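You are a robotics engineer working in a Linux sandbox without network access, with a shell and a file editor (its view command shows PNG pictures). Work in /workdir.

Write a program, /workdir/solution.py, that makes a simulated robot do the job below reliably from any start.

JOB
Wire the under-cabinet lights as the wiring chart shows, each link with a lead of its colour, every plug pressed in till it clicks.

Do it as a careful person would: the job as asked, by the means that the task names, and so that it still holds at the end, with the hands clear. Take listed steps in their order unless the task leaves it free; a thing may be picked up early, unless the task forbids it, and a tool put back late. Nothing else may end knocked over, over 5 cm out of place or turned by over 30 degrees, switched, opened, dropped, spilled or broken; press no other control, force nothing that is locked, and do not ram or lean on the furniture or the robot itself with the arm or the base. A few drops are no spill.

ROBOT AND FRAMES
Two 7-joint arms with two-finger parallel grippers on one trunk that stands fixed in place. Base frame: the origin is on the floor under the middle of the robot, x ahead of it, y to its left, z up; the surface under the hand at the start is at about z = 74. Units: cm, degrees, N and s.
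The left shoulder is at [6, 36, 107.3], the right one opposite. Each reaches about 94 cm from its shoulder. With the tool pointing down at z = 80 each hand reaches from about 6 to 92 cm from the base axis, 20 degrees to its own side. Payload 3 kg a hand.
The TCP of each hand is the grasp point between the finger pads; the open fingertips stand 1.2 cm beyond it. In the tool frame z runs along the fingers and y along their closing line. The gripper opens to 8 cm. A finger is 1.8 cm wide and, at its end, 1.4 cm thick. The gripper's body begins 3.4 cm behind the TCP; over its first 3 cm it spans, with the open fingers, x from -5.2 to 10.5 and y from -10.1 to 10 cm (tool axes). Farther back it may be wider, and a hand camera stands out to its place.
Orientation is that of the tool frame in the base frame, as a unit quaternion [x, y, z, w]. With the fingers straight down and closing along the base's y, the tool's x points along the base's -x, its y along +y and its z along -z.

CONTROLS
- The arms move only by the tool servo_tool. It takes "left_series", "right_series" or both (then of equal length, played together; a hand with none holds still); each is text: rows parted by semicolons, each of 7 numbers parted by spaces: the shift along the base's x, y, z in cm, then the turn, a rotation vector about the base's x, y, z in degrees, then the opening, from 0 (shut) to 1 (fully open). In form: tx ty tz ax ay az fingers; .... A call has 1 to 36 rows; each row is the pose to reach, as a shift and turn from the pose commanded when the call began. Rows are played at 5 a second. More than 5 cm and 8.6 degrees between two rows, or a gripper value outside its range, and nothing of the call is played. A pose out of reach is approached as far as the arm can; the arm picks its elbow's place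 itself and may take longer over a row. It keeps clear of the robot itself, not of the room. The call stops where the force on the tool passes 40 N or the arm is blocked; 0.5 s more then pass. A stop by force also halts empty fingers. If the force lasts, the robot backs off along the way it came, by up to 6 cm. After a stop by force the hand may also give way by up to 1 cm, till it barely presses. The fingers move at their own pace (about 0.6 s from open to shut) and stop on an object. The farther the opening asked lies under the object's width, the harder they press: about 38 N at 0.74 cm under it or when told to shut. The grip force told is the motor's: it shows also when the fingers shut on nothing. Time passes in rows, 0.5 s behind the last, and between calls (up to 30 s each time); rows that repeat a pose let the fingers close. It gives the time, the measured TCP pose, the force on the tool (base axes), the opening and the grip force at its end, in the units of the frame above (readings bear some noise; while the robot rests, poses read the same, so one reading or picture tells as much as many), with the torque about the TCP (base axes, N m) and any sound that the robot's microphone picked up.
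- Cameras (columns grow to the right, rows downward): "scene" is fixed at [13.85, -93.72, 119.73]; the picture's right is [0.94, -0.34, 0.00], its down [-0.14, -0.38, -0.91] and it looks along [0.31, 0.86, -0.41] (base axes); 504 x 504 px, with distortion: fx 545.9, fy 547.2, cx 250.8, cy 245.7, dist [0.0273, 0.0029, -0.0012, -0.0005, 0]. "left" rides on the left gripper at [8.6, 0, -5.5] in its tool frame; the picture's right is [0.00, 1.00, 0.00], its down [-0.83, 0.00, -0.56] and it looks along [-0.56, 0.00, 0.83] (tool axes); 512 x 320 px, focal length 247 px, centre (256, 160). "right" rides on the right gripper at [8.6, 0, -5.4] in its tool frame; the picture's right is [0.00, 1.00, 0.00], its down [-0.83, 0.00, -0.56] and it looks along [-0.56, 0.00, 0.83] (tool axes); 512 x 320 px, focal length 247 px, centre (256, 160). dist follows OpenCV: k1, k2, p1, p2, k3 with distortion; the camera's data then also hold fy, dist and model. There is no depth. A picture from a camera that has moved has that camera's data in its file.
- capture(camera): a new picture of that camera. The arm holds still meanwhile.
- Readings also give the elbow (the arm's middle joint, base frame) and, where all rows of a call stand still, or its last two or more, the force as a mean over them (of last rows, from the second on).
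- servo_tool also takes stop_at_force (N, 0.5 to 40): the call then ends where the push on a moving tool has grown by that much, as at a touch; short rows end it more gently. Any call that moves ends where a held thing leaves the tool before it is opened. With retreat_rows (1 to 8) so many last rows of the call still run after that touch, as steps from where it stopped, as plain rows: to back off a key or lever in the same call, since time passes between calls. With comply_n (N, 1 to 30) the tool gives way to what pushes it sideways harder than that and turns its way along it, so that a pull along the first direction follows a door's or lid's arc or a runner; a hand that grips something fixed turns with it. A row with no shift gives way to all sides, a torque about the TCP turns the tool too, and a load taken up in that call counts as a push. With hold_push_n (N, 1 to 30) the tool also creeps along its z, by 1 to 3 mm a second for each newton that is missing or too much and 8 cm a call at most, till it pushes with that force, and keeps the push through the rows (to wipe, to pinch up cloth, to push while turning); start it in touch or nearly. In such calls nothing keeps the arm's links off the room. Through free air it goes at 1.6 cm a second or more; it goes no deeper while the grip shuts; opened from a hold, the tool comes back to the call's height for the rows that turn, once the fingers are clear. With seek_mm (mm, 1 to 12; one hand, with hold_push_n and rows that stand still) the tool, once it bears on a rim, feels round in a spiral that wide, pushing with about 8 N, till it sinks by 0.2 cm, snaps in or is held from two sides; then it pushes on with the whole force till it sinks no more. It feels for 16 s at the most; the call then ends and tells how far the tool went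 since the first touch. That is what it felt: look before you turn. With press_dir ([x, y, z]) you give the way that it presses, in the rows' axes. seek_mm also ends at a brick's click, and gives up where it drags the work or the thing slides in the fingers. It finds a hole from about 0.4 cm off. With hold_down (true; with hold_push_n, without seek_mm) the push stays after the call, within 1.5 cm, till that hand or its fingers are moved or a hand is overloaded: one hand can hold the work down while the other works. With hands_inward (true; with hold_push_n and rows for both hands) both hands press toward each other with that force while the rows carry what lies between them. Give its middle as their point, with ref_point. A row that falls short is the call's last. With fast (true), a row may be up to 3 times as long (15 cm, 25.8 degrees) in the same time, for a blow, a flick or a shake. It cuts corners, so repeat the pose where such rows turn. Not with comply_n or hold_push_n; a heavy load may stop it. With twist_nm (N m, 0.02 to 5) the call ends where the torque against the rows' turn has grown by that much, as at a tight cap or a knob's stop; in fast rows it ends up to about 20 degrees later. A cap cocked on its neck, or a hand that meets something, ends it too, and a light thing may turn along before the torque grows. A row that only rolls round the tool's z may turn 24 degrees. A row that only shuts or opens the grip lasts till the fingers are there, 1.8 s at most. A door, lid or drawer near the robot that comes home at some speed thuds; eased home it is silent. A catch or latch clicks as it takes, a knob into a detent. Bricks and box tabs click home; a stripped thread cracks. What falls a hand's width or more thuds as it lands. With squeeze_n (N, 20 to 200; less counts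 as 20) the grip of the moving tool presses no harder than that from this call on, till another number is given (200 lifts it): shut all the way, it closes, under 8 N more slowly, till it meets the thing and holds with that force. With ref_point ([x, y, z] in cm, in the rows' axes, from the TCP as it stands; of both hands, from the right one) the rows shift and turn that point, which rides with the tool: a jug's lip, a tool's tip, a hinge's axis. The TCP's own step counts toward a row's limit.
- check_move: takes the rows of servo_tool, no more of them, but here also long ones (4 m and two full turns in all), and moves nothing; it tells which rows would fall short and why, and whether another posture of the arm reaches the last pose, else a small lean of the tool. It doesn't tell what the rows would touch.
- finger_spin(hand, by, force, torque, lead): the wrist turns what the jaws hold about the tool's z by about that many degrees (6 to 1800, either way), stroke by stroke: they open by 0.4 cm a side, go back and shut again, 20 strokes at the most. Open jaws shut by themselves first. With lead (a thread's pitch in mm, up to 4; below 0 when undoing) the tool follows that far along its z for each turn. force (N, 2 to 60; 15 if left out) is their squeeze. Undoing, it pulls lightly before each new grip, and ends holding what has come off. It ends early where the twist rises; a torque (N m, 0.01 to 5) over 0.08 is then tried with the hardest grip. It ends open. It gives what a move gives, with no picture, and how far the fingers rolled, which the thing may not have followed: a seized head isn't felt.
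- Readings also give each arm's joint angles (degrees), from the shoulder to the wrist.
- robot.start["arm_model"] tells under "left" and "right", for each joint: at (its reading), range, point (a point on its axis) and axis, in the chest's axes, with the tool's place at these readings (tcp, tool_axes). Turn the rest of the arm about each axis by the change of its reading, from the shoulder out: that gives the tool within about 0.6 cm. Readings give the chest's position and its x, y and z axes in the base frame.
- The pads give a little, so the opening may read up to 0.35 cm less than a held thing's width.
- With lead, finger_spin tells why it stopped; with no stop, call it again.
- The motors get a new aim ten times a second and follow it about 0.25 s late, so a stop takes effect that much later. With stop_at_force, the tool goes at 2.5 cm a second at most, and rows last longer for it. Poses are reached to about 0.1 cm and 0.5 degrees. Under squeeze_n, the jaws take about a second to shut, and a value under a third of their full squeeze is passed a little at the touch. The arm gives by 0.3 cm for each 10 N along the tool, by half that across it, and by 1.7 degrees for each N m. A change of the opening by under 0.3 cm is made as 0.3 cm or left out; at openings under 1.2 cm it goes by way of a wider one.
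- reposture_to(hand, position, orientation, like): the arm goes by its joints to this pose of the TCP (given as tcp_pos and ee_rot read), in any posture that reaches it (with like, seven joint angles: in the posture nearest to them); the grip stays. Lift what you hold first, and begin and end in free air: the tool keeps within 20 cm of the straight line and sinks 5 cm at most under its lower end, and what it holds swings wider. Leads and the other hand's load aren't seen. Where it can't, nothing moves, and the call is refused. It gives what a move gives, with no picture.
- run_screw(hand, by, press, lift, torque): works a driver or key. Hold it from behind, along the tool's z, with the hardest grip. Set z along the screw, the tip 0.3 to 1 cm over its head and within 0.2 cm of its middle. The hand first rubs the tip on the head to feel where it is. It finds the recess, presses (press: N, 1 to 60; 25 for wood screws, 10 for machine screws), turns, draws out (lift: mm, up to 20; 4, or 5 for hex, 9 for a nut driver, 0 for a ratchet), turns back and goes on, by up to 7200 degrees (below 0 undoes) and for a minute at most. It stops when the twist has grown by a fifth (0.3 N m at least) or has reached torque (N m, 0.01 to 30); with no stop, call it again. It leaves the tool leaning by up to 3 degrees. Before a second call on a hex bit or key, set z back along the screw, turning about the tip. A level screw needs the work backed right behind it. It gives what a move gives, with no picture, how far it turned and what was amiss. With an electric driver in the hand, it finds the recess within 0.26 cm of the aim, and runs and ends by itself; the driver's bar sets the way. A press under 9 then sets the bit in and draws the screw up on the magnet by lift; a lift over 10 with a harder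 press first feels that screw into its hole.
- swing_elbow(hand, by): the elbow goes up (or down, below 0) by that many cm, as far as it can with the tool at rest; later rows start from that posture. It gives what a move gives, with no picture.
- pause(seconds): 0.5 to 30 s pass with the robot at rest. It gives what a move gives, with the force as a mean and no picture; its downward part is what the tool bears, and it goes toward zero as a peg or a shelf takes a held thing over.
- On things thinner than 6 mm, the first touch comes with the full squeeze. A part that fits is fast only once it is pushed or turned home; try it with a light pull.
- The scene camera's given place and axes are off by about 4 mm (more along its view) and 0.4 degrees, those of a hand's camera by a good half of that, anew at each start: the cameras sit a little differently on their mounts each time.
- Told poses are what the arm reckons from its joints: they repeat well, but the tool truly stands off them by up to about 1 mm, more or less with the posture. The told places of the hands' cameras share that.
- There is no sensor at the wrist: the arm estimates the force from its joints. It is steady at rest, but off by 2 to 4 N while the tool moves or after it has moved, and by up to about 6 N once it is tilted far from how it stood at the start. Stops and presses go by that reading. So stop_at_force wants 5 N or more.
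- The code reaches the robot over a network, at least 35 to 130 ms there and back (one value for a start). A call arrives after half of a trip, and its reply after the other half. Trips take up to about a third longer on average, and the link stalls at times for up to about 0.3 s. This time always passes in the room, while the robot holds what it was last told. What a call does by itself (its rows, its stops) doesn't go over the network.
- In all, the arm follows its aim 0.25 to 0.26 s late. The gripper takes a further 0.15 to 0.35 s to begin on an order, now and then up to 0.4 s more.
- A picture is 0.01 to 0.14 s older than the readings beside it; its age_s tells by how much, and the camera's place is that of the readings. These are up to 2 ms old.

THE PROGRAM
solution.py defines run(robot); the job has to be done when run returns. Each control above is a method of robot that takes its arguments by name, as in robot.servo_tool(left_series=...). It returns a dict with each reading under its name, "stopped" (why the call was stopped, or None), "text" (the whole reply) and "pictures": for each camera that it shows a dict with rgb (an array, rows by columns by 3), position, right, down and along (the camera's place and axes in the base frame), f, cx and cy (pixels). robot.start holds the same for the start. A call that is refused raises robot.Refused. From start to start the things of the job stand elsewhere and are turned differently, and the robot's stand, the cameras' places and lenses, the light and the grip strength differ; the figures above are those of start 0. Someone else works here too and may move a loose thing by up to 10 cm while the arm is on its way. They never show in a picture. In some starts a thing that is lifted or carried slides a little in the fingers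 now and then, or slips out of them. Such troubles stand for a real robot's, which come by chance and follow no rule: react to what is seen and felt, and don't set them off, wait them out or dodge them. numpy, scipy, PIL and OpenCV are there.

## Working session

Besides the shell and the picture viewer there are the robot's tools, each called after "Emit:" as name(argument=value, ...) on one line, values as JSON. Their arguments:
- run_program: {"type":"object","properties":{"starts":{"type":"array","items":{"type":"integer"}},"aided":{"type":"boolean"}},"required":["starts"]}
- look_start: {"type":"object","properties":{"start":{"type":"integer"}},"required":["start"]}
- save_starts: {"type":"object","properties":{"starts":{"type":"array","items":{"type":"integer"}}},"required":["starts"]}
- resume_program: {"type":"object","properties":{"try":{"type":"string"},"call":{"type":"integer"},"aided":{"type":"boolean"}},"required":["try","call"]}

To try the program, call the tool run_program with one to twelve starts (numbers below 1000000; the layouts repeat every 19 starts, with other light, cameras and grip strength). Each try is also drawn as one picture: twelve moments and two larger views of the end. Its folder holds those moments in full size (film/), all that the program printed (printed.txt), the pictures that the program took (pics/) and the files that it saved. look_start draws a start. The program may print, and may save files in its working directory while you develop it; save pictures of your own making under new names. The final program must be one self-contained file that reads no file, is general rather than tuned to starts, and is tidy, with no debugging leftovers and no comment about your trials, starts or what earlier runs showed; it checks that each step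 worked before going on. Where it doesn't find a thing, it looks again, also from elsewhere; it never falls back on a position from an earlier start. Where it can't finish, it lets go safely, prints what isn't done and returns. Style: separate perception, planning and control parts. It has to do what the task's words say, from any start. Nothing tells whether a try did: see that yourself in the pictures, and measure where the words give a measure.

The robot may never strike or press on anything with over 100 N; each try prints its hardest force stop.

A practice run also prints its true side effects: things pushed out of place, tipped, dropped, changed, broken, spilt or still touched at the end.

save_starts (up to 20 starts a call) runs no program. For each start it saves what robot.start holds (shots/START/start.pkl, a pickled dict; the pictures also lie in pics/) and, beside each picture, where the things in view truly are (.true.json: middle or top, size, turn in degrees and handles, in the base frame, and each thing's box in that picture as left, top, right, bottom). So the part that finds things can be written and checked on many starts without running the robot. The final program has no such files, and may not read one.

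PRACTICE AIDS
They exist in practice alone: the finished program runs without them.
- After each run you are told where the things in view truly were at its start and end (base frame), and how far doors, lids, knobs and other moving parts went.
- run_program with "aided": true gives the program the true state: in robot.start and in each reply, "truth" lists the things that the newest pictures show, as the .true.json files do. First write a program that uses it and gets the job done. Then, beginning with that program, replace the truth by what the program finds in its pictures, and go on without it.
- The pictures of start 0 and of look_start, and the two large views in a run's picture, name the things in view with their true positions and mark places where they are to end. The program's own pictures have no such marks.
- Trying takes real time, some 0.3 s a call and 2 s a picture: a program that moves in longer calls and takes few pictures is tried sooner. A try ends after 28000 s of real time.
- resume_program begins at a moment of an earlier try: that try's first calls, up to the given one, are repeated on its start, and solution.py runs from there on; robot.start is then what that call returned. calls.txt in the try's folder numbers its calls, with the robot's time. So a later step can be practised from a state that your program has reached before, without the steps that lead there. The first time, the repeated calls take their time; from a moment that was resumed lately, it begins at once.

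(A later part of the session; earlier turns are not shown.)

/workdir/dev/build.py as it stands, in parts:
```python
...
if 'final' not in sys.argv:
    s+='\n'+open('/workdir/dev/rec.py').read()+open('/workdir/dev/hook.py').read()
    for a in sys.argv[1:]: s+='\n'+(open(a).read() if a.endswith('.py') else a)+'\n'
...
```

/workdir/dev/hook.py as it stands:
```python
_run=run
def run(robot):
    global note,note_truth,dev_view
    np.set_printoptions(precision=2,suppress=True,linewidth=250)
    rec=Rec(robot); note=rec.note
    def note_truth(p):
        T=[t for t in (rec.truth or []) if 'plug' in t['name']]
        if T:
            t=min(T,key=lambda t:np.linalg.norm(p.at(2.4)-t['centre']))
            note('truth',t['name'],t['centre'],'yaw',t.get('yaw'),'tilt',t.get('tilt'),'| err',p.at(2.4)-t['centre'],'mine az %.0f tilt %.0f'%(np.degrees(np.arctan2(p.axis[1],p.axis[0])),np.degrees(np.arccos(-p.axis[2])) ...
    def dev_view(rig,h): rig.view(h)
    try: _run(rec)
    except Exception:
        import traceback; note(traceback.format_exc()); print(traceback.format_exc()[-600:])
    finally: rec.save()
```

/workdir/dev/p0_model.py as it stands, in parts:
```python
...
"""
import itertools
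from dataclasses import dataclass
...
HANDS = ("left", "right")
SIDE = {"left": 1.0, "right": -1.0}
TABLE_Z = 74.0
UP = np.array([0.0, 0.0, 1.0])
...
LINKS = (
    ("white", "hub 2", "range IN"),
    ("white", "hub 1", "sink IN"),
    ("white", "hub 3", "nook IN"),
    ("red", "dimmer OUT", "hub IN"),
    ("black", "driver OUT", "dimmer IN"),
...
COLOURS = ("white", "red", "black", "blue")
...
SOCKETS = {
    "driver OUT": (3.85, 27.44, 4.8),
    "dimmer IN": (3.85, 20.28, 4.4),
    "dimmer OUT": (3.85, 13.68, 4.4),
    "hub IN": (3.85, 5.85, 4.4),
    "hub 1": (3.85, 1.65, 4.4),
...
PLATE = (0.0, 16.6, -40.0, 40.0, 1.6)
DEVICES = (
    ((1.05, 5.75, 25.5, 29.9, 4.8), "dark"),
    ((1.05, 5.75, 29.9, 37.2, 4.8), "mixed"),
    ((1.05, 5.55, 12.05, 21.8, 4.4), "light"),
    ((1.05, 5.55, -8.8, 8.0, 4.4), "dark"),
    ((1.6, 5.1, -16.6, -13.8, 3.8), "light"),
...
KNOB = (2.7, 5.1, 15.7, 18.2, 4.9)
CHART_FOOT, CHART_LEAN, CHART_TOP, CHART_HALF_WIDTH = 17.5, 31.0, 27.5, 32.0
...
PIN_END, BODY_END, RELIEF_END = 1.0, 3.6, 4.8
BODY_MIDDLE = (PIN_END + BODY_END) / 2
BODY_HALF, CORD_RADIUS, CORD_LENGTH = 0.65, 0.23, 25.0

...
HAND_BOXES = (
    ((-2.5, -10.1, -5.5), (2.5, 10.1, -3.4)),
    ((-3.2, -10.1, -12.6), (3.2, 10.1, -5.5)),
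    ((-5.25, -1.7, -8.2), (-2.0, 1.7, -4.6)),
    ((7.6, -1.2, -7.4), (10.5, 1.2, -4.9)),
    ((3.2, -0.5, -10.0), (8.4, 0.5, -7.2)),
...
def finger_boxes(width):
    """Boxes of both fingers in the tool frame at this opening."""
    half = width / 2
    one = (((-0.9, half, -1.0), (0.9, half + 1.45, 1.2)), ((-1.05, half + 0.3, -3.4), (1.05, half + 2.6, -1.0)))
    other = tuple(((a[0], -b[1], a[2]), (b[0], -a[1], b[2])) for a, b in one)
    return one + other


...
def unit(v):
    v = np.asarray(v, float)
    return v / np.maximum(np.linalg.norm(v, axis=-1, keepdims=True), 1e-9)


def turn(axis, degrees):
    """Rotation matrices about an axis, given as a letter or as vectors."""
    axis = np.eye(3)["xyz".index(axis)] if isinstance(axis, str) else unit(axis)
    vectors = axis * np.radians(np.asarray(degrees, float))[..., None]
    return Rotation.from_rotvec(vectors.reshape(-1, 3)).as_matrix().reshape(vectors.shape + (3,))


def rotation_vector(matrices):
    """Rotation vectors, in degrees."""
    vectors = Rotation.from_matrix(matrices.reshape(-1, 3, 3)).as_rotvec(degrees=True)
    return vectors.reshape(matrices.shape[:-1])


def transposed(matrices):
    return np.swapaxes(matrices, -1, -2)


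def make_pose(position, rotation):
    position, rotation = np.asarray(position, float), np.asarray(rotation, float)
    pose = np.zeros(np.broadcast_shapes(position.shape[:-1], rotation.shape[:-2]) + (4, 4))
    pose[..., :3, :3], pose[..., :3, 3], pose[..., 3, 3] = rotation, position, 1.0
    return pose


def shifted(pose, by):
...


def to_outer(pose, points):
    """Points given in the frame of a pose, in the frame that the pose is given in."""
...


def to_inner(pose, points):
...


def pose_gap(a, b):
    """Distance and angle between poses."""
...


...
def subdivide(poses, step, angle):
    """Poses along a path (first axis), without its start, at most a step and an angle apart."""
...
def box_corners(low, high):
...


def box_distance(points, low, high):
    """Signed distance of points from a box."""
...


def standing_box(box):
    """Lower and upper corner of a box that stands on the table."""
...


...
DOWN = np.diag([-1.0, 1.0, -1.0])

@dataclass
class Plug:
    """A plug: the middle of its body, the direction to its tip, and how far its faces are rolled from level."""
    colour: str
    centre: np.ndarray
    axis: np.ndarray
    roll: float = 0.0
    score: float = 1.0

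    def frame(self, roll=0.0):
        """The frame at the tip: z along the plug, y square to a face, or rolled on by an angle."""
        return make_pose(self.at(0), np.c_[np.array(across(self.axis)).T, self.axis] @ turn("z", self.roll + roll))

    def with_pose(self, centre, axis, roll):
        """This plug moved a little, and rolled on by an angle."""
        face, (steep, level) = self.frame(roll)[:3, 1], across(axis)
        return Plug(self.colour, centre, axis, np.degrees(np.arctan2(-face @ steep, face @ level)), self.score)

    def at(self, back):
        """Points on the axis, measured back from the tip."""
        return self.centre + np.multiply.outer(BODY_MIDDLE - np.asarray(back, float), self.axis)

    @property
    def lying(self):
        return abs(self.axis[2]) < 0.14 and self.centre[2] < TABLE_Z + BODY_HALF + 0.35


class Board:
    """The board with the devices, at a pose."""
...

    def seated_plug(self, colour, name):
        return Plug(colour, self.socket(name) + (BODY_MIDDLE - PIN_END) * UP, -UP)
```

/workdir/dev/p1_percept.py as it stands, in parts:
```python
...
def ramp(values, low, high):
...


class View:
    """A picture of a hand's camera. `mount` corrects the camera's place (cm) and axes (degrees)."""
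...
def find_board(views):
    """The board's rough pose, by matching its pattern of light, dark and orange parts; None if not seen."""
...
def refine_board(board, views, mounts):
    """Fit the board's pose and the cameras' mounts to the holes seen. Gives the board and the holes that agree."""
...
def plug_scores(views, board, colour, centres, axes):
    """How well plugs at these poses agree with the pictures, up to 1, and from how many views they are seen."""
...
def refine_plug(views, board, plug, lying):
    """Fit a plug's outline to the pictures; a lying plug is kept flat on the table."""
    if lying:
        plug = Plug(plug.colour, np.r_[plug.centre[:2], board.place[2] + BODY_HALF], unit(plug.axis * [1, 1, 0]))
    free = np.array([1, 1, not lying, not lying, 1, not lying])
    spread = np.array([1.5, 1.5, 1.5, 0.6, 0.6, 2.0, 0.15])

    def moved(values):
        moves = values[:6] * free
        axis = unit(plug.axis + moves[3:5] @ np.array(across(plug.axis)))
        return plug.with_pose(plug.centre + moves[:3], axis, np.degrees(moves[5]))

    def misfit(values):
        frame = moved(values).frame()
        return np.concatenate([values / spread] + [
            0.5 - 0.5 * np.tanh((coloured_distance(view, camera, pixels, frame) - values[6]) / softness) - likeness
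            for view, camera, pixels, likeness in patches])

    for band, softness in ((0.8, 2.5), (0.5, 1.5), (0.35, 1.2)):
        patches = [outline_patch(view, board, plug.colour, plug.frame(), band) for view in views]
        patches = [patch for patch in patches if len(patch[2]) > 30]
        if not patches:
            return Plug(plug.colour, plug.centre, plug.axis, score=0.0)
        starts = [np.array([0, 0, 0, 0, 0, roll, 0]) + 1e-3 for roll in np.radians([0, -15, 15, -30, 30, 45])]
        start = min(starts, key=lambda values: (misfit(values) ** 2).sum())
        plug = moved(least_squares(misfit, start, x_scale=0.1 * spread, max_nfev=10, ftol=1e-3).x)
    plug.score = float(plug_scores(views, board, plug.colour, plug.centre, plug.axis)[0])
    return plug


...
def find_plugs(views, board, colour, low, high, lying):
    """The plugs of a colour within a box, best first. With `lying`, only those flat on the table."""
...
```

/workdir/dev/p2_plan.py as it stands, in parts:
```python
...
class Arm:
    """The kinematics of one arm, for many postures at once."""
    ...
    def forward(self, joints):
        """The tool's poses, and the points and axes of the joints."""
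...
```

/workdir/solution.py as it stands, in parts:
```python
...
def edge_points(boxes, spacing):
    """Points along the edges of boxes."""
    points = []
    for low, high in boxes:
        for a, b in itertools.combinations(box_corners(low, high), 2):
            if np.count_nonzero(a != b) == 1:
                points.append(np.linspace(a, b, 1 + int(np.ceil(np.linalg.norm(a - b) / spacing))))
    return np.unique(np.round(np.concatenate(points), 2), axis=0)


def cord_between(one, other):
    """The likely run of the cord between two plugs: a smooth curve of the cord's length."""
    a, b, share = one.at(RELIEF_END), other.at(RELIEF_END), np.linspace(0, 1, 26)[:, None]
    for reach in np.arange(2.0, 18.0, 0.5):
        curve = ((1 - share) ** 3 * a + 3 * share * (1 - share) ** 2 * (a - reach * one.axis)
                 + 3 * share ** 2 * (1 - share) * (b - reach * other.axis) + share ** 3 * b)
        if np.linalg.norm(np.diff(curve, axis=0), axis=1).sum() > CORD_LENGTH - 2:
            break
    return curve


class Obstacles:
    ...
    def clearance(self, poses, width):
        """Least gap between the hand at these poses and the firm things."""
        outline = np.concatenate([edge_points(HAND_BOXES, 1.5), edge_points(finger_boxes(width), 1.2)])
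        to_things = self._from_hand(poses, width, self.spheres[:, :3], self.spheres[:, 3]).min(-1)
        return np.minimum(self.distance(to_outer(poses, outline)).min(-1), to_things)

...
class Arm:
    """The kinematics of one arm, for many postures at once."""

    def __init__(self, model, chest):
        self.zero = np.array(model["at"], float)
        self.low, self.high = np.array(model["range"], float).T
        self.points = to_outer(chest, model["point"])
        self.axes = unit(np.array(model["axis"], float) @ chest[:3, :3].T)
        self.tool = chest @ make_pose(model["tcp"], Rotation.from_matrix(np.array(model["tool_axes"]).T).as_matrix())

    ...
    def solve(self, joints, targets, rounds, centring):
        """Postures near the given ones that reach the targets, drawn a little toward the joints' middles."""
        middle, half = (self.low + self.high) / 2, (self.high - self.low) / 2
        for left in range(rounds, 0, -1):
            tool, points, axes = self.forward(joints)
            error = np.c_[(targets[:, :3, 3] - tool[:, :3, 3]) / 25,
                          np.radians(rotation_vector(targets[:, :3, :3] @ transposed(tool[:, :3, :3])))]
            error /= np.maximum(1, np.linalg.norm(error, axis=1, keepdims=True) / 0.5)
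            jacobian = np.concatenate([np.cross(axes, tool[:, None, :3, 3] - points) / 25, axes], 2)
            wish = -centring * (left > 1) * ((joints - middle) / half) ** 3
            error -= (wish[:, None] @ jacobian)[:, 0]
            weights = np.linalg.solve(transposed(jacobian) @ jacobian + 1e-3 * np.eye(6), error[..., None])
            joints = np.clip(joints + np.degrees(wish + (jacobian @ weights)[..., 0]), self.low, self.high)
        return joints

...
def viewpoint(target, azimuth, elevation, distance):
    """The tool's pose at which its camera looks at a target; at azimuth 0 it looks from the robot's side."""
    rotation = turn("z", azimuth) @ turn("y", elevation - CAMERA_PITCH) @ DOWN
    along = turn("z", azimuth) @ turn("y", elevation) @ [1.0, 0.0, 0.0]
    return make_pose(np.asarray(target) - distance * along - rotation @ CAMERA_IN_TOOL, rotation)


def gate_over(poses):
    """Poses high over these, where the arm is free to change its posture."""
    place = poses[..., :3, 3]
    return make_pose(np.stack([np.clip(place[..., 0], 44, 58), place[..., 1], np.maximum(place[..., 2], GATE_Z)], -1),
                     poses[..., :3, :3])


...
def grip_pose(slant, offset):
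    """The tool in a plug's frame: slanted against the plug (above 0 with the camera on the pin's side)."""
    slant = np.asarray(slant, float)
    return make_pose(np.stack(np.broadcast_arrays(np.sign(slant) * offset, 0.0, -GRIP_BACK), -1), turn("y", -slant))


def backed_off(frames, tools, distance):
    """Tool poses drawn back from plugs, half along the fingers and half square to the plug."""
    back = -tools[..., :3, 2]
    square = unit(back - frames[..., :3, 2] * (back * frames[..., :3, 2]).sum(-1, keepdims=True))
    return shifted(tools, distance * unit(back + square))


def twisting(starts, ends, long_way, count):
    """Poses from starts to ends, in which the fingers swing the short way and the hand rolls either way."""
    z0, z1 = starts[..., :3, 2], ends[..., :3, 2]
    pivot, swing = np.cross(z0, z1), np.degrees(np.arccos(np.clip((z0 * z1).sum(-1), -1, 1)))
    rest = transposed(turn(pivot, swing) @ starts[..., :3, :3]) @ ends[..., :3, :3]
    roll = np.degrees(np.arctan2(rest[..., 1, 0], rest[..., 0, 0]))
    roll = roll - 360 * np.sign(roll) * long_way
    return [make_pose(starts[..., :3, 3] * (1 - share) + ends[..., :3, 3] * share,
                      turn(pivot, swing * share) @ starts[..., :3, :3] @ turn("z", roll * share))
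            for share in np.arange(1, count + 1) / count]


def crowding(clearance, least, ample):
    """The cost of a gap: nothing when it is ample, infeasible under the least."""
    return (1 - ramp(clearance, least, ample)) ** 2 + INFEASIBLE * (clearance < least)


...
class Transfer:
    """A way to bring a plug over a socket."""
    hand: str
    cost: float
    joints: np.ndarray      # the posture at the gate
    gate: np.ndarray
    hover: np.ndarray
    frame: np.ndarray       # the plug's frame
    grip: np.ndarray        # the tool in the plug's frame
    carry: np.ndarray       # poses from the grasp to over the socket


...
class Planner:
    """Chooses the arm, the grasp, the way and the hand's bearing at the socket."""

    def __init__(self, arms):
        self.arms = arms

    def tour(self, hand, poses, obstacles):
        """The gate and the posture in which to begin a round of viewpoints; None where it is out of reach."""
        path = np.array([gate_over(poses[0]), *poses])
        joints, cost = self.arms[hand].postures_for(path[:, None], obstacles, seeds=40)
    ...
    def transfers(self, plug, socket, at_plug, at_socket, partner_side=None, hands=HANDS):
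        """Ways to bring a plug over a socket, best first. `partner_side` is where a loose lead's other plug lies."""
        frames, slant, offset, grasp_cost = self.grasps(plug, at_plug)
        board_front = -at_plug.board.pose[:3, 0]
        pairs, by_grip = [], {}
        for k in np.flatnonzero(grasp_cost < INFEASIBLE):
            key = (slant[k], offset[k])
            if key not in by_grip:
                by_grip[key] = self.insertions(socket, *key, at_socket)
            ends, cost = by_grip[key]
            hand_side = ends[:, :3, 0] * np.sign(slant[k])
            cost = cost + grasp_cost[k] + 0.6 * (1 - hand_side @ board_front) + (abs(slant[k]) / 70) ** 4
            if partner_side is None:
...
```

View /workdir/tmp/v.png

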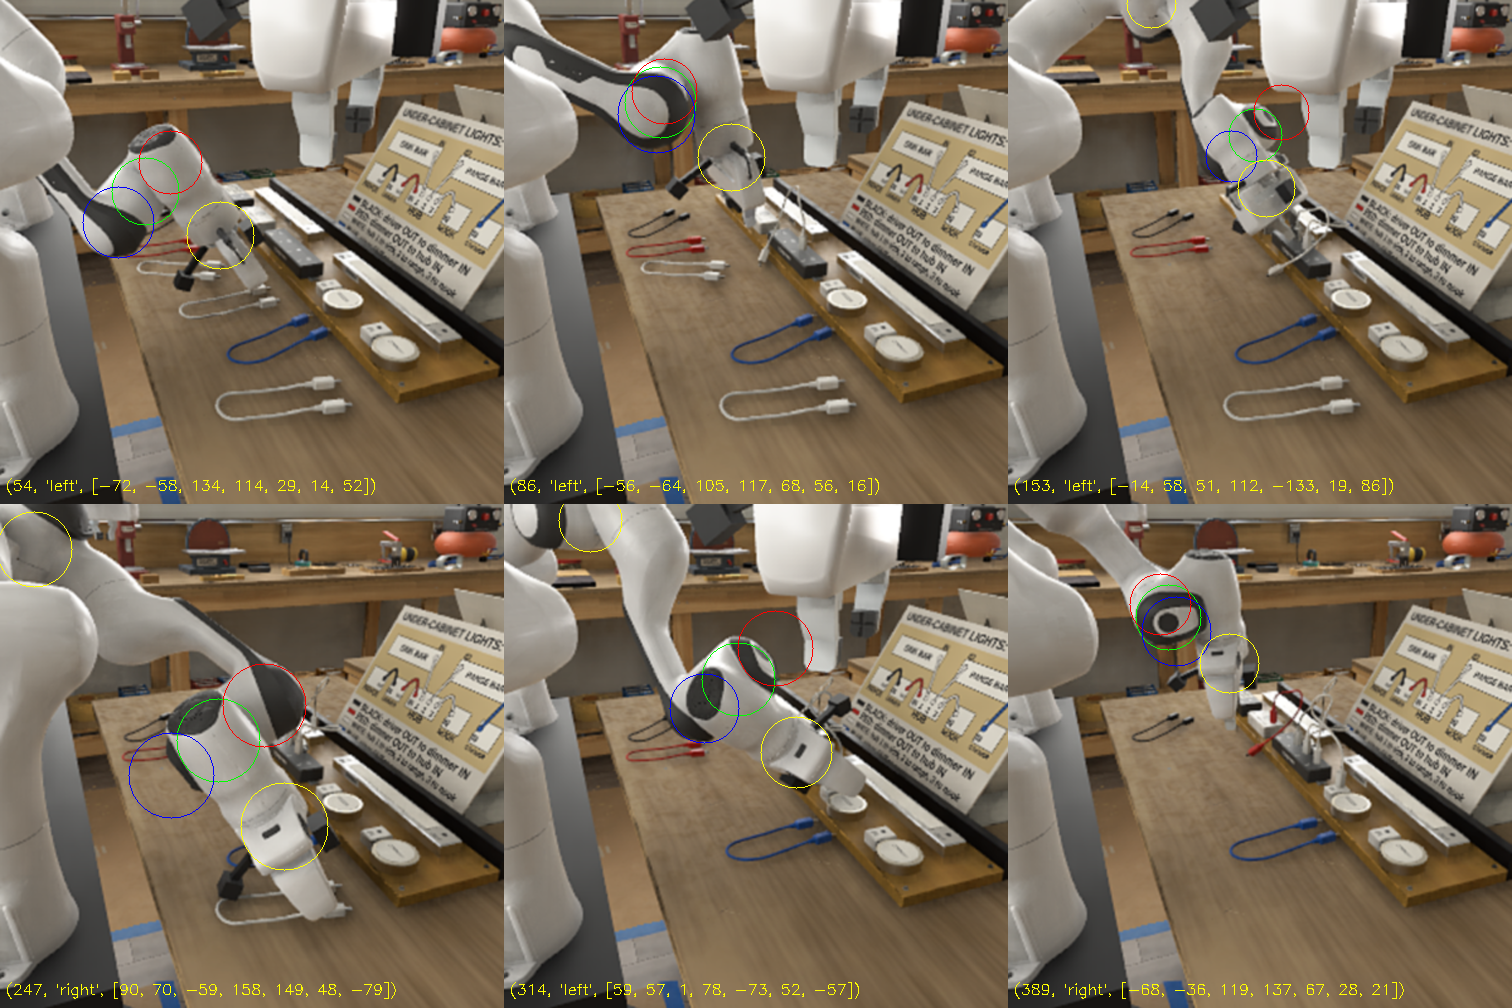

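```bash
cd /workdir && cat > tmp/t8.py <<'E'
exec(open('/workdir/dev/load.py').read())
import re
S=pickle.load(open('shots/0/start.pkl','rb'))
chest=make_pose(S['chest position'],np.array(S['chest axes']).T)
A={h:Arm(S['arm_model'][h],chest) for h in HANDS}
def sig(h,q):
    tool,points,axes=A[h].forward(np.array([q],float))
    J=np.concatenate([np.cross(axes, tool[:, None, :3, 3] - points) / 25, axes], 2)
    return np.linalg.svd(J[0])[1][-1], np.sqrt(np.linalg.det(J[0].T@J[0]))
for l in open('runs/009_start0/trace.txt'):
    m=re.match(r'  (\d+) .*q (\[[^]]*\])',l)
    if m and ('seek_mm' in l or "stop_at_force': 8" in l):
        h='left' if 'left' in l[:60] else 'right'; print(m.group(1),h,m.group(2),'%.2f %.2f'%sig(h,eval(m.group(2))))
print(sig('left',[60.4, 60.5, 3.8, 26.6, -4.2, 89.0, 12.1]),sig('left',[61, 49, 20, 58, -66, 82, -78]),sig('left',[18,21,3,98,-1,61,22]))
E
python tmp/t8.py; cat tmp/t3.py | head -40
```

```text
36 left [-75, -61, 136, 111, 29, 12, 52] 0.39 4.76
44 left [-88, -65, 136, 88, -21, 56, -61] 0.38 7.04
64 left [28, 38, 11, 125, -32, -1, -91] 0.24 2.70
81 left [13, 43, 41, 133, -142, 51, -38] 0.46 4.03
89 left [-14, 58, 51, 112, -133, 19, 86] 0.27 3.27
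109 left [20, 56, 41, 94, -61, 66, -117] 0.44 7.34
116 left [-15, 59, 44, 102, -128, 8, -103] 0.20 2.64
119 left [-16, 61, 46, 102, -132, 8, -101] 0.21 2.77
131 right [90, 70, -59, 158, 149, 48, -79] 0.42 2.23
139 right [72, 42, -55, 143, 134, 74, 34] 0.50 3.58
160 left [29, 42, 18, 115, -40, 18, -66] 0.32 4.09
167 left [59, 57, 1, 78, -73, 52, -57] 0.39 6.47
179 right [-58, -58, 132, 134, 64, 8, 32] 0.23 2.38
187 right [-81, -70, 127, 94, -9, 58, -65] 0.40 7.28
207 right [-84, -48, 132, 126, 81, 28, 9] 0.31 3.45
214 right [-64, -81, 120, 126, 60, 12, 46] 0.29 3.49
224 right [30, 55, 37, 106, -132, 45, -53] 0.42 5.37
232 right [6, 58, 46, 99, -119, 27, 92] 0.29 3.99
252 right [57, 66, 4, 58, -23, 72, -131] 0.23 4.91
259 right [71, 43, -23, 104, -53, 33, -59] 0.37 5.34
262 right [70, 44, -21, 103, -52, 36, -62] 0.39 5.66
280 left [58, 71, 14, 58, -71, 57, -68] 0.28 4.92
288 left [56, 75, 2, 50, -65, 23, 80] 0.22 2.50
(np.float64(0.001227678289273079), np.float64(0.024814402424760053)) (np.float64(0.2537804453595785), np.float64(4.959848187408258)) (np.float64(0.42285180231595476), np.float64(6.286514568007677))
exec(open('/workdir/dev/load.py').read())
s=pickle.load(open('shots/0/start.pkl','rb'))
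chest=make_pose(s['chest position'],np.array(s['chest axes']).T)
arms={h:Arm(s['arm_model'][h],chest) for h in HANDS}
L=pickle.load(open('runs/005_start0/log.pkl','rb'))
for e in L[:10:3]:
    st=e[3]
    for h in HANDS:
        T=arms[h].forward(np.array([st[h+'_joint angles']]))[0][0]
        print(h,st[h+'_joint angles'],T[:3,3]-st[h+'_tcp_pos'],pose_gap(T,make_pose(st[h+'_tcp_pos'],Rotation.from_quat(st[h+'_ee_rot']).as_matrix()))[1].round(2))
pl=Planner(arms)
for bx,by,px,py,an,sock in [(49.8,-9.2,39.8,-5,-31,'hub 2'),(49.8,-9.2,37.2,25,36,'driver OUT'),(65,-4,61,-24,0,'corner IN'),(50,11,33,35,10,'driver OUT')]:
    b=Board(bx,by,74,0); a=turn('z',an)@[1,0,0]
    p=Plug('white',np.array([px,py,74.65]),a)
    ob=Obstacles(b)
    for side in (1,-1):
        t=time.time(); T=pl.transfers(p,b.socket(sock),ob,ob,side*np.cross(UP,a))
        print(sock,side,len(T),'%.1fs'%(time.time()-t))
        for x in T[:2]: print('   ',x.hand,'%.2f'%x.cost,x.joints.round(),'grip z',x.grip[:3,2],'end z',x.carry[-1][:3,2])
b=Board(49.8,-9.2,74,0)
p=Plug('white',np.array([47.8,-16.8,75.8]),unit([-.7,0,-.7])); sp=b.seated_plug('white','hub 2')
for sock in('range IN','hub 3'):
    t=time.time(); T=pl.transfers(p,b.socket(sock),Obstacles(b,[sp],[cord_between(sp,p)[:-2]]),Obstacles(b,[sp]))
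    print(sock,len(T),'%.1fs'%(time.time()-t))
    for x in T[:4]: print('   ',x.hand,'%.2f'%x.cost,x.joints.round(),'grip z',x.grip[:3,2],'grasp z',x.hover[:3,2],'end z',x.carry[-1][:3,2])
```

```bash
cd /workdir && mkdir -p dev/old && cp dev/p[0-9]_*.py dev/old/ && python - <<'E'
import re
s=open('dev/p0_model.py').read()
s=s.replace('''    """A plug: the middle of its body, the direction to its tip, and how far its faces are rolled from level."""''','''    """A plug: the middle of its body, the direction to its tip, and how far it is rolled from level."""''')
s=s.replace('''    def at(self, back):
        """Points on the axis''','''    def facing(self, point):
        """This plug, with the face that looks most nearly at a point as its frame's y."""
        x, y, _ = to_inner(self.frame(), [point])[0]
        return self.with_pose(self.centre, self.axis, 90 * np.round(np.degrees(np.arctan2(-x, y)) / 90))

    def gap(self, other):
        return np.linalg.norm(self.centre - other.centre)

    def at(self, back):
        """Points on the axis''')
s=s.replace('''        return Plug(self.colour, centre, axis, np.degrees''','''        return Plug(self.colour, centre, axis, np.degrees''')
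s=s.replace('''@dataclass
class Plug:''','''@dataclass(eq=False)
class Plug:''')
s=s.replace('''    def seated_plug(self, colour, name):
        return Plug(colour, self.socket(name) + (BODY_MIDDLE - PIN_END) * UP, -UP)
''','''    def seated_plug(self, colour, name, roll=0.0):
        return Plug(colour, self.socket(name) + (BODY_MIDDLE - PIN_END) * UP, -UP, roll)
''')
open('dev/p0_model.py','w').write(s)
s=open('dev/p1_percept.py').read()
s=s.replace('''        plug = Plug(plug.colour, np.r_[plug.centre[:2], board.place[2] + BODY_HALF], unit(plug.axis * [1, 1, 0]))
''','''        plug = plug.with_pose(np.r_[plug.centre[:2], board.place[2] + BODY_HALF], unit(plug.axis * [1, 1, 0]), 0.0)
''')
s+='''
def oddness(one, other):
    """How unlike the two ends of a lead at rest, side by side and parallel, two plugs are."""
    return (abs(one.gap(other) - PLUG_SPACING) + abs((other.centre - one.centre) @ one.axis)
            + 4 * np.linalg.norm(other.axis - one.axis))


def pair_up(plugs):
    """The pairs of plugs that look like the two ends of one lead."""
    pairs = [pair for pair in itertools.combinations(plugs, 2) if pair[0].colour == pair[1].colour]
    leads = []
    for pair in sorted(pairs, key=lambda pair: oddness(*pair) - 6 * (pair[0].score + pair[1].score)):
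        if oddness(*pair) < 6 and not any(plug in lead for lead in leads for plug in pair):
            leads.append(pair)
    return leads

'''
open('dev/p1_percept.py','w').write(s)
s=open('dev/p0_model.py').read()
s=s.replace("BODY_HALF, CORD_RADIUS, CORD_LENGTH = 0.65, 0.23, 25.0","BODY_HALF, CORD_RADIUS, CORD_LENGTH, PLUG_SPACING = 0.65, 0.23, 25.0, 4.5")
open('dev/p0_model.py','w').write(s)
E
cat > dev/p2_plan.py <<'E'

# ======================================================================================================
# Planning
# ======================================================================================================

CAMERA_IN_TOOL, CAMERA_PITCH = np.array([8.6, 0.0, -5.45]), 56.0
GATE_Z, LOOSE_CARRY_Z, TETHERED_CARRY_Z = TABLE_Z + 32.0, TABLE_Z + 22.0, TABLE_Z + 16.0
GRIP_BACK, OVER_SOCKET = 3.1, 1.8
FULL_WIDTH, APPROACH_WIDTH, RELEASE_WIDTH = 8.0, 2.8, 2.1
INFEASIBLE = 1e3


def crowding(gap, least, ample):
    """The cost of a gap: nothing when it is ample, infeasible under the least."""
    return (1 - ramp(gap, least, ample)) ** 2 + INFEASIBLE * (gap < least)


def edge_points(boxes, spacing):
    """Points along the edges of boxes."""
    points = []
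    for low, high in boxes:
        for a, b in itertools.combinations(box_corners(low, high), 2):
            if np.count_nonzero(a != b) == 1:
                points.append(np.linspace(a, b, 1 + int(np.ceil(np.linalg.norm(a - b) / spacing))))
    return np.unique(np.round(np.concatenate(points), 2), axis=0)


def cord_between(one, other):
    """The likely run of the cord between two plugs: a smooth curve of the cord's length."""
    a, b, share = one.at(RELIEF_END), other.at(RELIEF_END), np.linspace(0, 1, 26)[:, None]
    for reach in np.arange(2.0, 18.0, 0.5):
        curve = ((1 - share) ** 3 * a + 3 * share * (1 - share) ** 2 * (a - reach * one.axis)
                 + 3 * share ** 2 * (1 - share) * (b - reach * other.axis) + share ** 3 * b)
        if np.linalg.norm(np.diff(curve, axis=0), axis=1).sum() > CORD_LENGTH - 2:
            break
    return curve


class Obstacles:
    """The table, the board, the chart and seated plugs, which are firm, and loose plugs and cords, which give way."""

    def __init__(self, board, seated=(), loose=(), cords=()):
        self.board = board
        self.boxes = [standing_box(box) for box in (PLATE, KNOB, *(box for box, _ in DEVICES))]
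        corners = np.concatenate([box_corners(*box)[1::2] for box in self.boxes])
        self.firm = np.concatenate([np.c_[to_outer(board.pose, corners), np.zeros(len(corners))],
                                    *map(self._spheres, seated)])
        self.loose = np.concatenate([np.zeros((0, 4)), *map(self._spheres, loose)])
        self.cords = np.concatenate([np.zeros((0, 4))] + [np.c_[cord, np.full(len(cord), CORD_RADIUS)] for cord in cords])

    @staticmethod
    def _spheres(plug):
        return np.c_[plug.at([0.4, 1.5, 2.3, 3.1, 4.3]), [0.3, 0.75, 0.75, 0.75, 0.35]]

    def distance(self, points, boxes):
        """Distance of points from the table, the chart and boxes on the board."""
        local = to_inner(self.board.pose, points).astype(np.float32)
        x, y, z = np.moveaxis(local, -1, 0)
        lean = np.radians(CHART_LEAN)
        chart = np.maximum.reduce([(CHART_FOOT - x) * np.cos(lean) + z * np.sin(lean), z - CHART_TOP,
                                   np.abs(y) - CHART_HALF_WIDTH])
        distance = np.minimum(z, chart)
        near = (z < max(high[2] for _, high in boxes) + 12) & (x > -12)
        distance[near] = np.minimum.reduce([distance[near]] + [box_distance(local[near], *box) for box in boxes])
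        return distance

    def headroom(self, points):
        """Distance of points from the table, the chart and the room that the board takes with its plugs in."""
        return self.distance(points, [standing_box(PLATE[:4] + (8.5,))])

    @staticmethod
    def _from_hand(poses, width, spheres):
        """Gaps between the hand at poses and those of the spheres that lie near any of them."""
        places = poses[..., :3, 3].reshape(-1, 3)
        spheres = spheres[box_distance(spheres[:, :3], places.min(0), places.max(0)) < 18]
        local = to_inner(poses, spheres[:, :3]).astype(np.float32)
        return np.minimum.reduce([box_distance(local, *box) for box in HAND_BOXES + finger_boxes(width)]) - spheres[:, 3]

    def clearance(self, poses, width):
        """Least gap between the hand at these poses and the firm things."""
        outline = np.concatenate([edge_points(HAND_BOXES, 1.5), edge_points(finger_boxes(width), 1.2)])
        return np.minimum(self.distance(to_outer(poses, outline), self.boxes).min(-1),
                          self._from_hand(poses, width, self.firm).min(-1, initial=20.0))

    def brush(self, poses, width):
        """How much the hand at these poses would push cords and, worse, loose plugs aside."""
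        cords, plugs = (np.minimum(self._from_hand(poses, width, spheres) - 0.5, 0)
                        for spheres in (self.cords, self.loose))
        return np.sqrt((cords ** 2).sum(-1) + 9 * (plugs ** 2).sum(-1))


class Arm:
    """The kinematics of one arm, for many postures at once."""

    def __init__(self, model, chest, side):
        self.side, self.zero = side, np.array(model["at"], float)
        self.low, self.high = np.array(model["range"], float).T
        self.points = to_outer(chest, model["point"])
        self.axes = unit(np.array(model["axis"], float) @ chest[:3, :3].T)
        self.tool = chest @ make_pose(model["tcp"], Rotation.from_matrix(np.array(model["tool_axes"]).T).as_matrix())
        self.shoulders = to_outer(chest, np.array(model["point"][1]) * [[1, 1, 1], [1, -1, 1]])

    def forward(self, joints):
        """The tool's poses, the points and axes of the joints, and the Jacobians (lengths in units of 25 cm)."""
        rotation, shift = np.tile(np.eye(3), (len(joints), 1, 1)), np.zeros((len(joints), 3))
        points, axes = [], []
        for point, axis, angle in zip(self.points, self.axes, np.radians(joints - self.zero).T):
            points.append(rotation @ point + shift)
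            axes.append(rotation @ axis)
            cross = np.cross(np.eye(3), axis)
            rotation = rotation @ (np.eye(3) + np.multiply.outer(np.sin(angle), cross)
                                   + np.multiply.outer(1 - np.cos(angle), cross @ cross))
            shift = points[-1] - rotation @ point
        tool, points, axes = make_pose(shift, rotation) @ self.tool, np.stack(points, 1), np.stack(axes, 1)
        return tool, points, axes, np.concatenate([np.cross(axes, tool[:, None, :3, 3] - points) / 25, axes], 2)

    def solve(self, joints, targets, rounds, centring):
        """Postures near the given ones that reach the targets, drawn a little toward the joints' middles."""
        middle, half = (self.low + self.high) / 2, (self.high - self.low) / 2
        for left in range(rounds, 0, -1):
            tool, _, _, jacobian = self.forward(joints)
            error = np.c_[(targets[:, :3, 3] - tool[:, :3, 3]) / 25,
                          np.radians(rotation_vector(targets[:, :3, :3] @ transposed(tool[:, :3, :3])))]
            error /= np.maximum(1, np.linalg.norm(error, axis=1, keepdims=True) / 0.5)
            wish = -centring * (left > 1) * ((joints - middle) / half) ** 3
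            error -= (wish[:, None] @ jacobian)[:, 0]
            weights = np.linalg.solve(transposed(jacobian) @ jacobian + 1e-3 * np.eye(6), error[..., None])
            joints = np.clip(joints + np.degrees(wish + (jacobian @ weights)[..., 0]), self.low, self.high)
        return joints

    def strain(self, joints, targets, obstacles):
        """The cost of postures: for nearness to the joints' ends, to a singularity and to things."""
        tool, points, axes, jacobian = self.forward(joints)
        distance, angle = pose_gap(tool, targets)
        margin = np.minimum(joints - self.low, self.high - joints)
        dexterity = np.sqrt(np.abs(np.linalg.eigvalsh(transposed(jacobian) @ jacobian)[:, 0]))
        elbow, wrist, bulge = points[:, 3], points[:, 5], -7.5 * self.side * axes[:, 5]
        links = np.stack([tool[:, :3, 3] - back * tool[:, :3, 2] for back in (16, 25)]
                         + [wrist, wrist + bulge, 0.75 * wrist + 0.25 * elbow + 0.7 * bulge,
                            0.4 * wrist + 0.6 * elbow, elbow], 1)
        to_columns = np.min([box_distance(links, top - 40 * UP, top + 10 * UP) for top in self.shoulders], (0, 2))
        gap = np.minimum(obstacles.headroom(links).min(1) - 6.0, to_columns - 16.0)
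        return (crowding(margin, 4, 30).sum(1) + 1.5 * crowding(dexterity, 0.08, 0.35) + 1.5 * crowding(gap, 0, 5)
                + INFEASIBLE * ((distance > 0.5) | (angle > 2)))

    def track(self, joints, paths, obstacles):
        """The worst strain on each path (second axis; the first runs along it) when it is begun in these postures."""
        joints = self.solve(joints, paths[0], 2, 0.0)
        cost, alive = np.zeros(len(joints)), np.arange(len(joints))
        for targets in [paths[0], *subdivide(paths, 7.0, 15.0)]:
            before, joints = joints, self.solve(joints, targets[alive], 3, 0.005)
            whirl = (np.abs(joints - before)[:, :6].max(1) / 40) ** 2
            cost[alive] = np.maximum(cost[alive], self.strain(joints, targets[alive], obstacles) + whirl)
            alive, joints = alive[cost[alive] < INFEASIBLE], joints[cost[alive] < INFEASIBLE]
            if not len(alive):
                break
        return cost

    def postures_for(self, paths, obstacles, random, seeds):
        """For each path the best posture to begin it in, and its cost."""
        count = paths.shape[1]
        paths = np.repeat(paths, seeds, axis=1)
        spread = random.uniform(-1, 1, (count * seeds, 7)) * [70, 40, 70, 40, 160, 40, 150]
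        first = self.solve(np.clip([0, 10, 0, 115, 0, 50, -45] + spread, self.low, self.high), paths[0], 30, 0.2)
        cost = self.track(first, paths, obstacles)
        best = cost.reshape(count, seeds).argmin(1) + seeds * np.arange(count)
        return first[best], cost[best]


def viewpoint(target, azimuth, elevation, distance):
    """The tool's pose at which its camera looks at a target; at azimuth 0 it looks from the robot's side."""
    rotation = turn("z", azimuth) @ turn("y", elevation - CAMERA_PITCH) @ DOWN
    along = turn("z", azimuth) @ turn("y", elevation) @ [1.0, 0.0, 0.0]
    return make_pose(np.asarray(target) - distance * along - rotation @ CAMERA_IN_TOOL, rotation)


def gate_over(poses):
    """Poses high over these, where the arm is free to change its posture."""
    place = poses[..., :3, 3]
    return make_pose(np.stack([np.clip(place[..., 0], 44, 58), place[..., 1], np.maximum(place[..., 2], GATE_Z)], -1),
                     poses[..., :3, :3])


def at_height(poses, height):
    return shifted(poses, np.multiply.outer(height - poses[..., 2, 3], UP))


def grip_pose(slant, offset):
    """The tool in a plug's frame: slanted against the plug (above 0 with the camera on the pin's side)."""
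    slant = np.asarray(slant, float)
    return make_pose(np.stack(np.broadcast_arrays(np.sign(slant) * offset, 0.0, -GRIP_BACK), -1), turn("y", -slant))


def backed_off(frames, tools, distance):
    """Tool poses drawn back from plugs, half along the fingers and half square to the plug."""
    back = -tools[..., :3, 2]
    square = unit(back - frames[..., :3, 2] * (back * frames[..., :3, 2]).sum(-1, keepdims=True))
    return shifted(tools, distance * unit(back + square))


def twisting(starts, ends, long_way, count):
    """Poses from starts to ends, in which the fingers swing the short way and the hand rolls either way."""
    z0, z1 = starts[..., :3, 2], ends[..., :3, 2]
    pivot, swing = np.cross(z0, z1), np.degrees(np.arccos(np.clip((z0 * z1).sum(-1), -1, 1)))
    rest = transposed(turn(pivot, swing) @ starts[..., :3, :3]) @ ends[..., :3, :3]
    roll = np.degrees(np.arctan2(rest[..., 1, 0], rest[..., 0, 0]))
    roll = roll - 360 * np.sign(roll) * long_way
    return [make_pose(starts[..., :3, 3] * (1 - share) + ends[..., :3, 3] * share,
                      turn(pivot, swing * share) @ starts[..., :3, :3] @ turn("z", roll * share))
            for share in np.arange(1, count + 1) / count]


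def rocked(tools, grips, angle):
    """Tool poses turned about the held plug's tip, in the plane between the fingers."""
    return tools @ np.linalg.inv(grips) @ make_pose(np.zeros(3), turn("y", angle)) @ grips


@dataclass
class Entry:
    """How an arm begins a path: at a gate, in a posture."""
    hand: str
    gate: np.ndarray
    joints: np.ndarray
    cost: float


@dataclass
class Transfer:
    """A way to bring a plug over a socket."""
    entry: Entry
    plug: Plug
    frame: np.ndarray       # the plug's frame, with y the way the fingers close
    grip: np.ndarray        # the tool in that frame
    hover: np.ndarray
    carry: np.ndarray       # poses from just over the grasp to over the socket
    roll: float             # the plug's roll in the socket


class Planner:
    """Chooses the arm, the grasp, the way and the hand's bearing at the socket."""

    ARCH_BEARING, DRAG = 45.0, 6.0

    def __init__(self, arms):
        self.arms, self.random = arms, np.random.default_rng(0)
        self.variety = 0.0      # chance in the costs, so that a new try differs from a failed one

    def can_follow(self, hand, joints, path, obstacles):
        """Whether the arm, from this posture, keeps clear of things and of its joints' ends on a path."""
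        return self.arms[hand].track(np.array([joints], float), np.array(path)[:, None], obstacles)[0] < INFEASIBLE

    def tours(self, hands, poses, obstacles):
        """Ways to begin a round of viewpoints, best first."""
        path = np.array([gate_over(poses[0]), *poses, gate_over(poses[-1])])
        if obstacles.clearance(np.array(subdivide(path, 3.0, 15.0)), FULL_WIDTH).min() < 1.0:
            return []
        entries = []
        for rank, hand in enumerate(hands):
            joints, cost = self.arms[hand].postures_for(path[:, None], obstacles, self.random, 60)
            entries += [Entry(hand, path[0], joints[0], cost[0] + 0.6 * rank)] * int(cost[0] < INFEASIBLE)
        return sorted(entries, key=lambda entry: entry.cost)

    def grasps(self, plug, obstacles):
        """The rolls, slants and offsets of the grips that can be had on a plug, and their costs."""
        if plug.lying:
            options = itertools.product((0, 180), (40, 46, 55, 65, 75, -58, -65, -75), (0.93,))
        else:
            options = itertools.product(range(0, 360, 15), (34, 42, 50, 60, 72, -34, -42, -50, -60, -72), (0.3, 0.9))
        roll, slant, offset = np.array(list(options), float).T
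        frames = plug.frame() @ make_pose(np.zeros(3), turn("z", roll))
        tools = frames @ grip_pose(slant, offset)
        way_in = np.array([backed_off(frames, tools, distance) for distance in (1.5, 3.5, 6.0, 9.0)])
        cost = (crowding(obstacles.clearance(tools, APPROACH_WIDTH), 0.0, 0.8)
                + crowding(obstacles.clearance(way_in, APPROACH_WIDTH).min(0), 0.3, 1.5)
                + 0.7 * obstacles.brush(np.array([tools, *way_in]), APPROACH_WIDTH).max(0)
                + 0.5 * offset + (np.abs(slant) / 70) ** 4 + 0.8 * np.sin(np.radians(2 * roll)) ** 2
                + 0.4 * (slant < 0) * (not plug.lying) + self.variety * self.random.random(len(roll)))
        return [column[cost < INFEASIBLE] for column in (roll, slant, offset, cost)]

    def insertions(self, seated, slant, offset, obstacles):
        """The rolls and frames of a plug over its socket, and their costs for this grip."""
        rolls = np.arange(0, 360, 10.0)
        frames = seated.frame() @ make_pose([0.0, 0.0, -PIN_END - OVER_SOCKET], turn("z", rolls))
        home = shifted(frames @ grip_pose(slant, offset), -(OVER_SOCKET + PIN_END) * UP)
        away = backed_off(frames, home, 4.0)
        cost = (crowding(obstacles.clearance(home, RELEASE_WIDTH), 0.2, 1.2)
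                + crowding(obstacles.clearance(away, RELEASE_WIDTH), 0.3, 1.5)
                + 0.15 * obstacles.brush(home, RELEASE_WIDTH)
                + 0.6 * (1 + np.sign(slant) * frames[:, :3, 0] @ obstacles.board.pose[:3, 0]))
        return rolls, frames, cost + self.variety * self.random.random(len(rolls))

    def transfers(self, plug, socket, at_plug, at_socket, tethered):
        """Ways to bring a plug over a socket, best first.

        The cord of a loose lead bends toward its plug's y. It is turned so that the other plug lands before the board.
        """
        board, front = at_plug.board, -at_plug.board.pose[:3, 0]
        seated, by_grip, options = board.seated_plug(plug.colour, socket), {}, []
        for roll, slant, offset, grasp_cost in zip(*self.grasps(plug, at_plug)):
            if (slant, offset) not in by_grip:
                by_grip[slant, offset] = self.insertions(seated, slant, offset, at_socket)
            rolls, ends, cost = by_grip[slant, offset]
            rolls = rolls - 90 * np.round(roll / 90)
            if tethered:
                cost = cost + grasp_cost + (pose_gap(plug.frame(roll), ends)[1] / 130) ** 2
            else:
                arch = (seated.frame()[:3, :3] @ turn("z", rolls))[:, :, 1]
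                cost = cost + grasp_cost + 4 * (arch @ front - np.sin(np.radians(self.ARCH_BEARING))) ** 2
            options += [(cost[k], plug.frame(roll), grip_pose(slant, offset), ends[k], rolls[k])
                        for k in np.argsort(cost)[:12 if plug.lying else 4] if cost[k] < INFEASIBLE]
        options.sort(key=lambda option: option[0])
        found = []
        for first in range(0, min(len(options), 160), 40):
            if len(found) < 6:
                found += self._ways(plug, options[first:first + 40], at_socket, tethered)
        return sorted(found, key=lambda transfer: transfer.entry.cost)

    def _ways(self, plug, options, obstacles, tethered):
        """The transfers that an arm can follow for these pairs of a grasp and an insertion."""
        options = [option + (way,) for option in options for way in ((0,) if tethered else (0, 1))]
        cost, frames, grips, ends, rolls, long_way = (np.array(column) for column in zip(*options))
        grasp, over = frames @ grips, ends @ grips
        hover = backed_off(frames, grasp, 9.0)
        if tethered:
            height, descent = TETHERED_CARRY_Z, [over]
        else:
            height, descent = LOOSE_CARRY_Z, [shifted(over, -self.DRAG * obstacles.board.pose[:3, 0]), over]
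        lifted, staged = at_height(grasp, height), at_height(descent[0], height)
        carry = np.array([shifted(grasp, 2.0 * UP), lifted, *twisting(lifted, staged, long_way, 6), *descent])
        cost = cost + crowding(obstacles.clearance(np.array(subdivide(carry, 3.0, 20.0)), 1.3).min(0), 0.3, 1.5)
        home = shifted(over, -(OVER_SOCKET + PIN_END) * UP)
        paths = np.array([gate_over(hover), hover, grasp, *carry, home, rocked(home, grips, 8), rocked(home, grips, -8),
                          backed_off(ends, home, 6.0), at_height(backed_off(ends, home, 6.0), GATE_Z)])
        found = []
        for hand in HANDS:
            joints, strain = self.arms[hand].postures_for(paths, obstacles, self.random, 12)
            found += [Transfer(Entry(hand, paths[0, k], joints[k], cost[k] + strain[k]), plug, frames[k], grips[k],
                               hover[k], carry[:, k], rolls[k]) for k in np.flatnonzero(cost + strain < INFEASIBLE)]
        return found

E
cat > dev/p3_control.py <<'E'

# ======================================================================================================
# Control
# ======================================================================================================

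class Setback(Exception):
    """A step did not work out."""


class Rig:
    """The robot's controls, in terms of poses, with its newest readings."""

    def __init__(self, robot):
        self.robot, self.readings = robot, dict(robot.start)
        self.mounts = {hand: np.zeros(6) for hand in HANDS}
        self.opening = {hand: FULL_WIDTH for hand in HANDS}
        self.sounds = []

    def call(self, control, **arguments):
        try:
            reply = getattr(self.robot, control)(**arguments)
        except self.robot.Refused as refusal:
            raise Setback(f"{control} was refused: {refusal}") from None
        self.readings.update(reply)
        self.sounds += [sound for line in reply["text"].splitlines() if line.startswith("heard")
                        for sound in re.findall("snap|pop", line)]
        return reply

    def pose(self, hand):
        return make_pose(self.readings[hand + "_tcp_pos"],
                         Rotation.from_quat(self.readings[hand + "_ee_rot"]).as_matrix())

    def joints(self, hand):
        return self.readings[hand + "_joint angles"]

    def width(self, hand):
        return self.readings[hand + "_gripper_width"]

    def holds_plug(self, hand):
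        return self.opening[hand] == 0 and 1.0 < self.width(hand) < 1.55

    def arms(self):
        chest = make_pose(self.readings["chest position"], np.array(self.readings["chest axes"]).T)
        return {hand: Arm(self.robot.start["arm_model"][hand], chest, SIDE[hand]) for hand in HANDS}

    def view(self, hand):
        picture = self.call("capture", camera=hand)["pictures"][hand]
        return View(picture, hand, self.pose(hand), self.width(hand), self.mounts[hand])

    def series(self, hand, poses):
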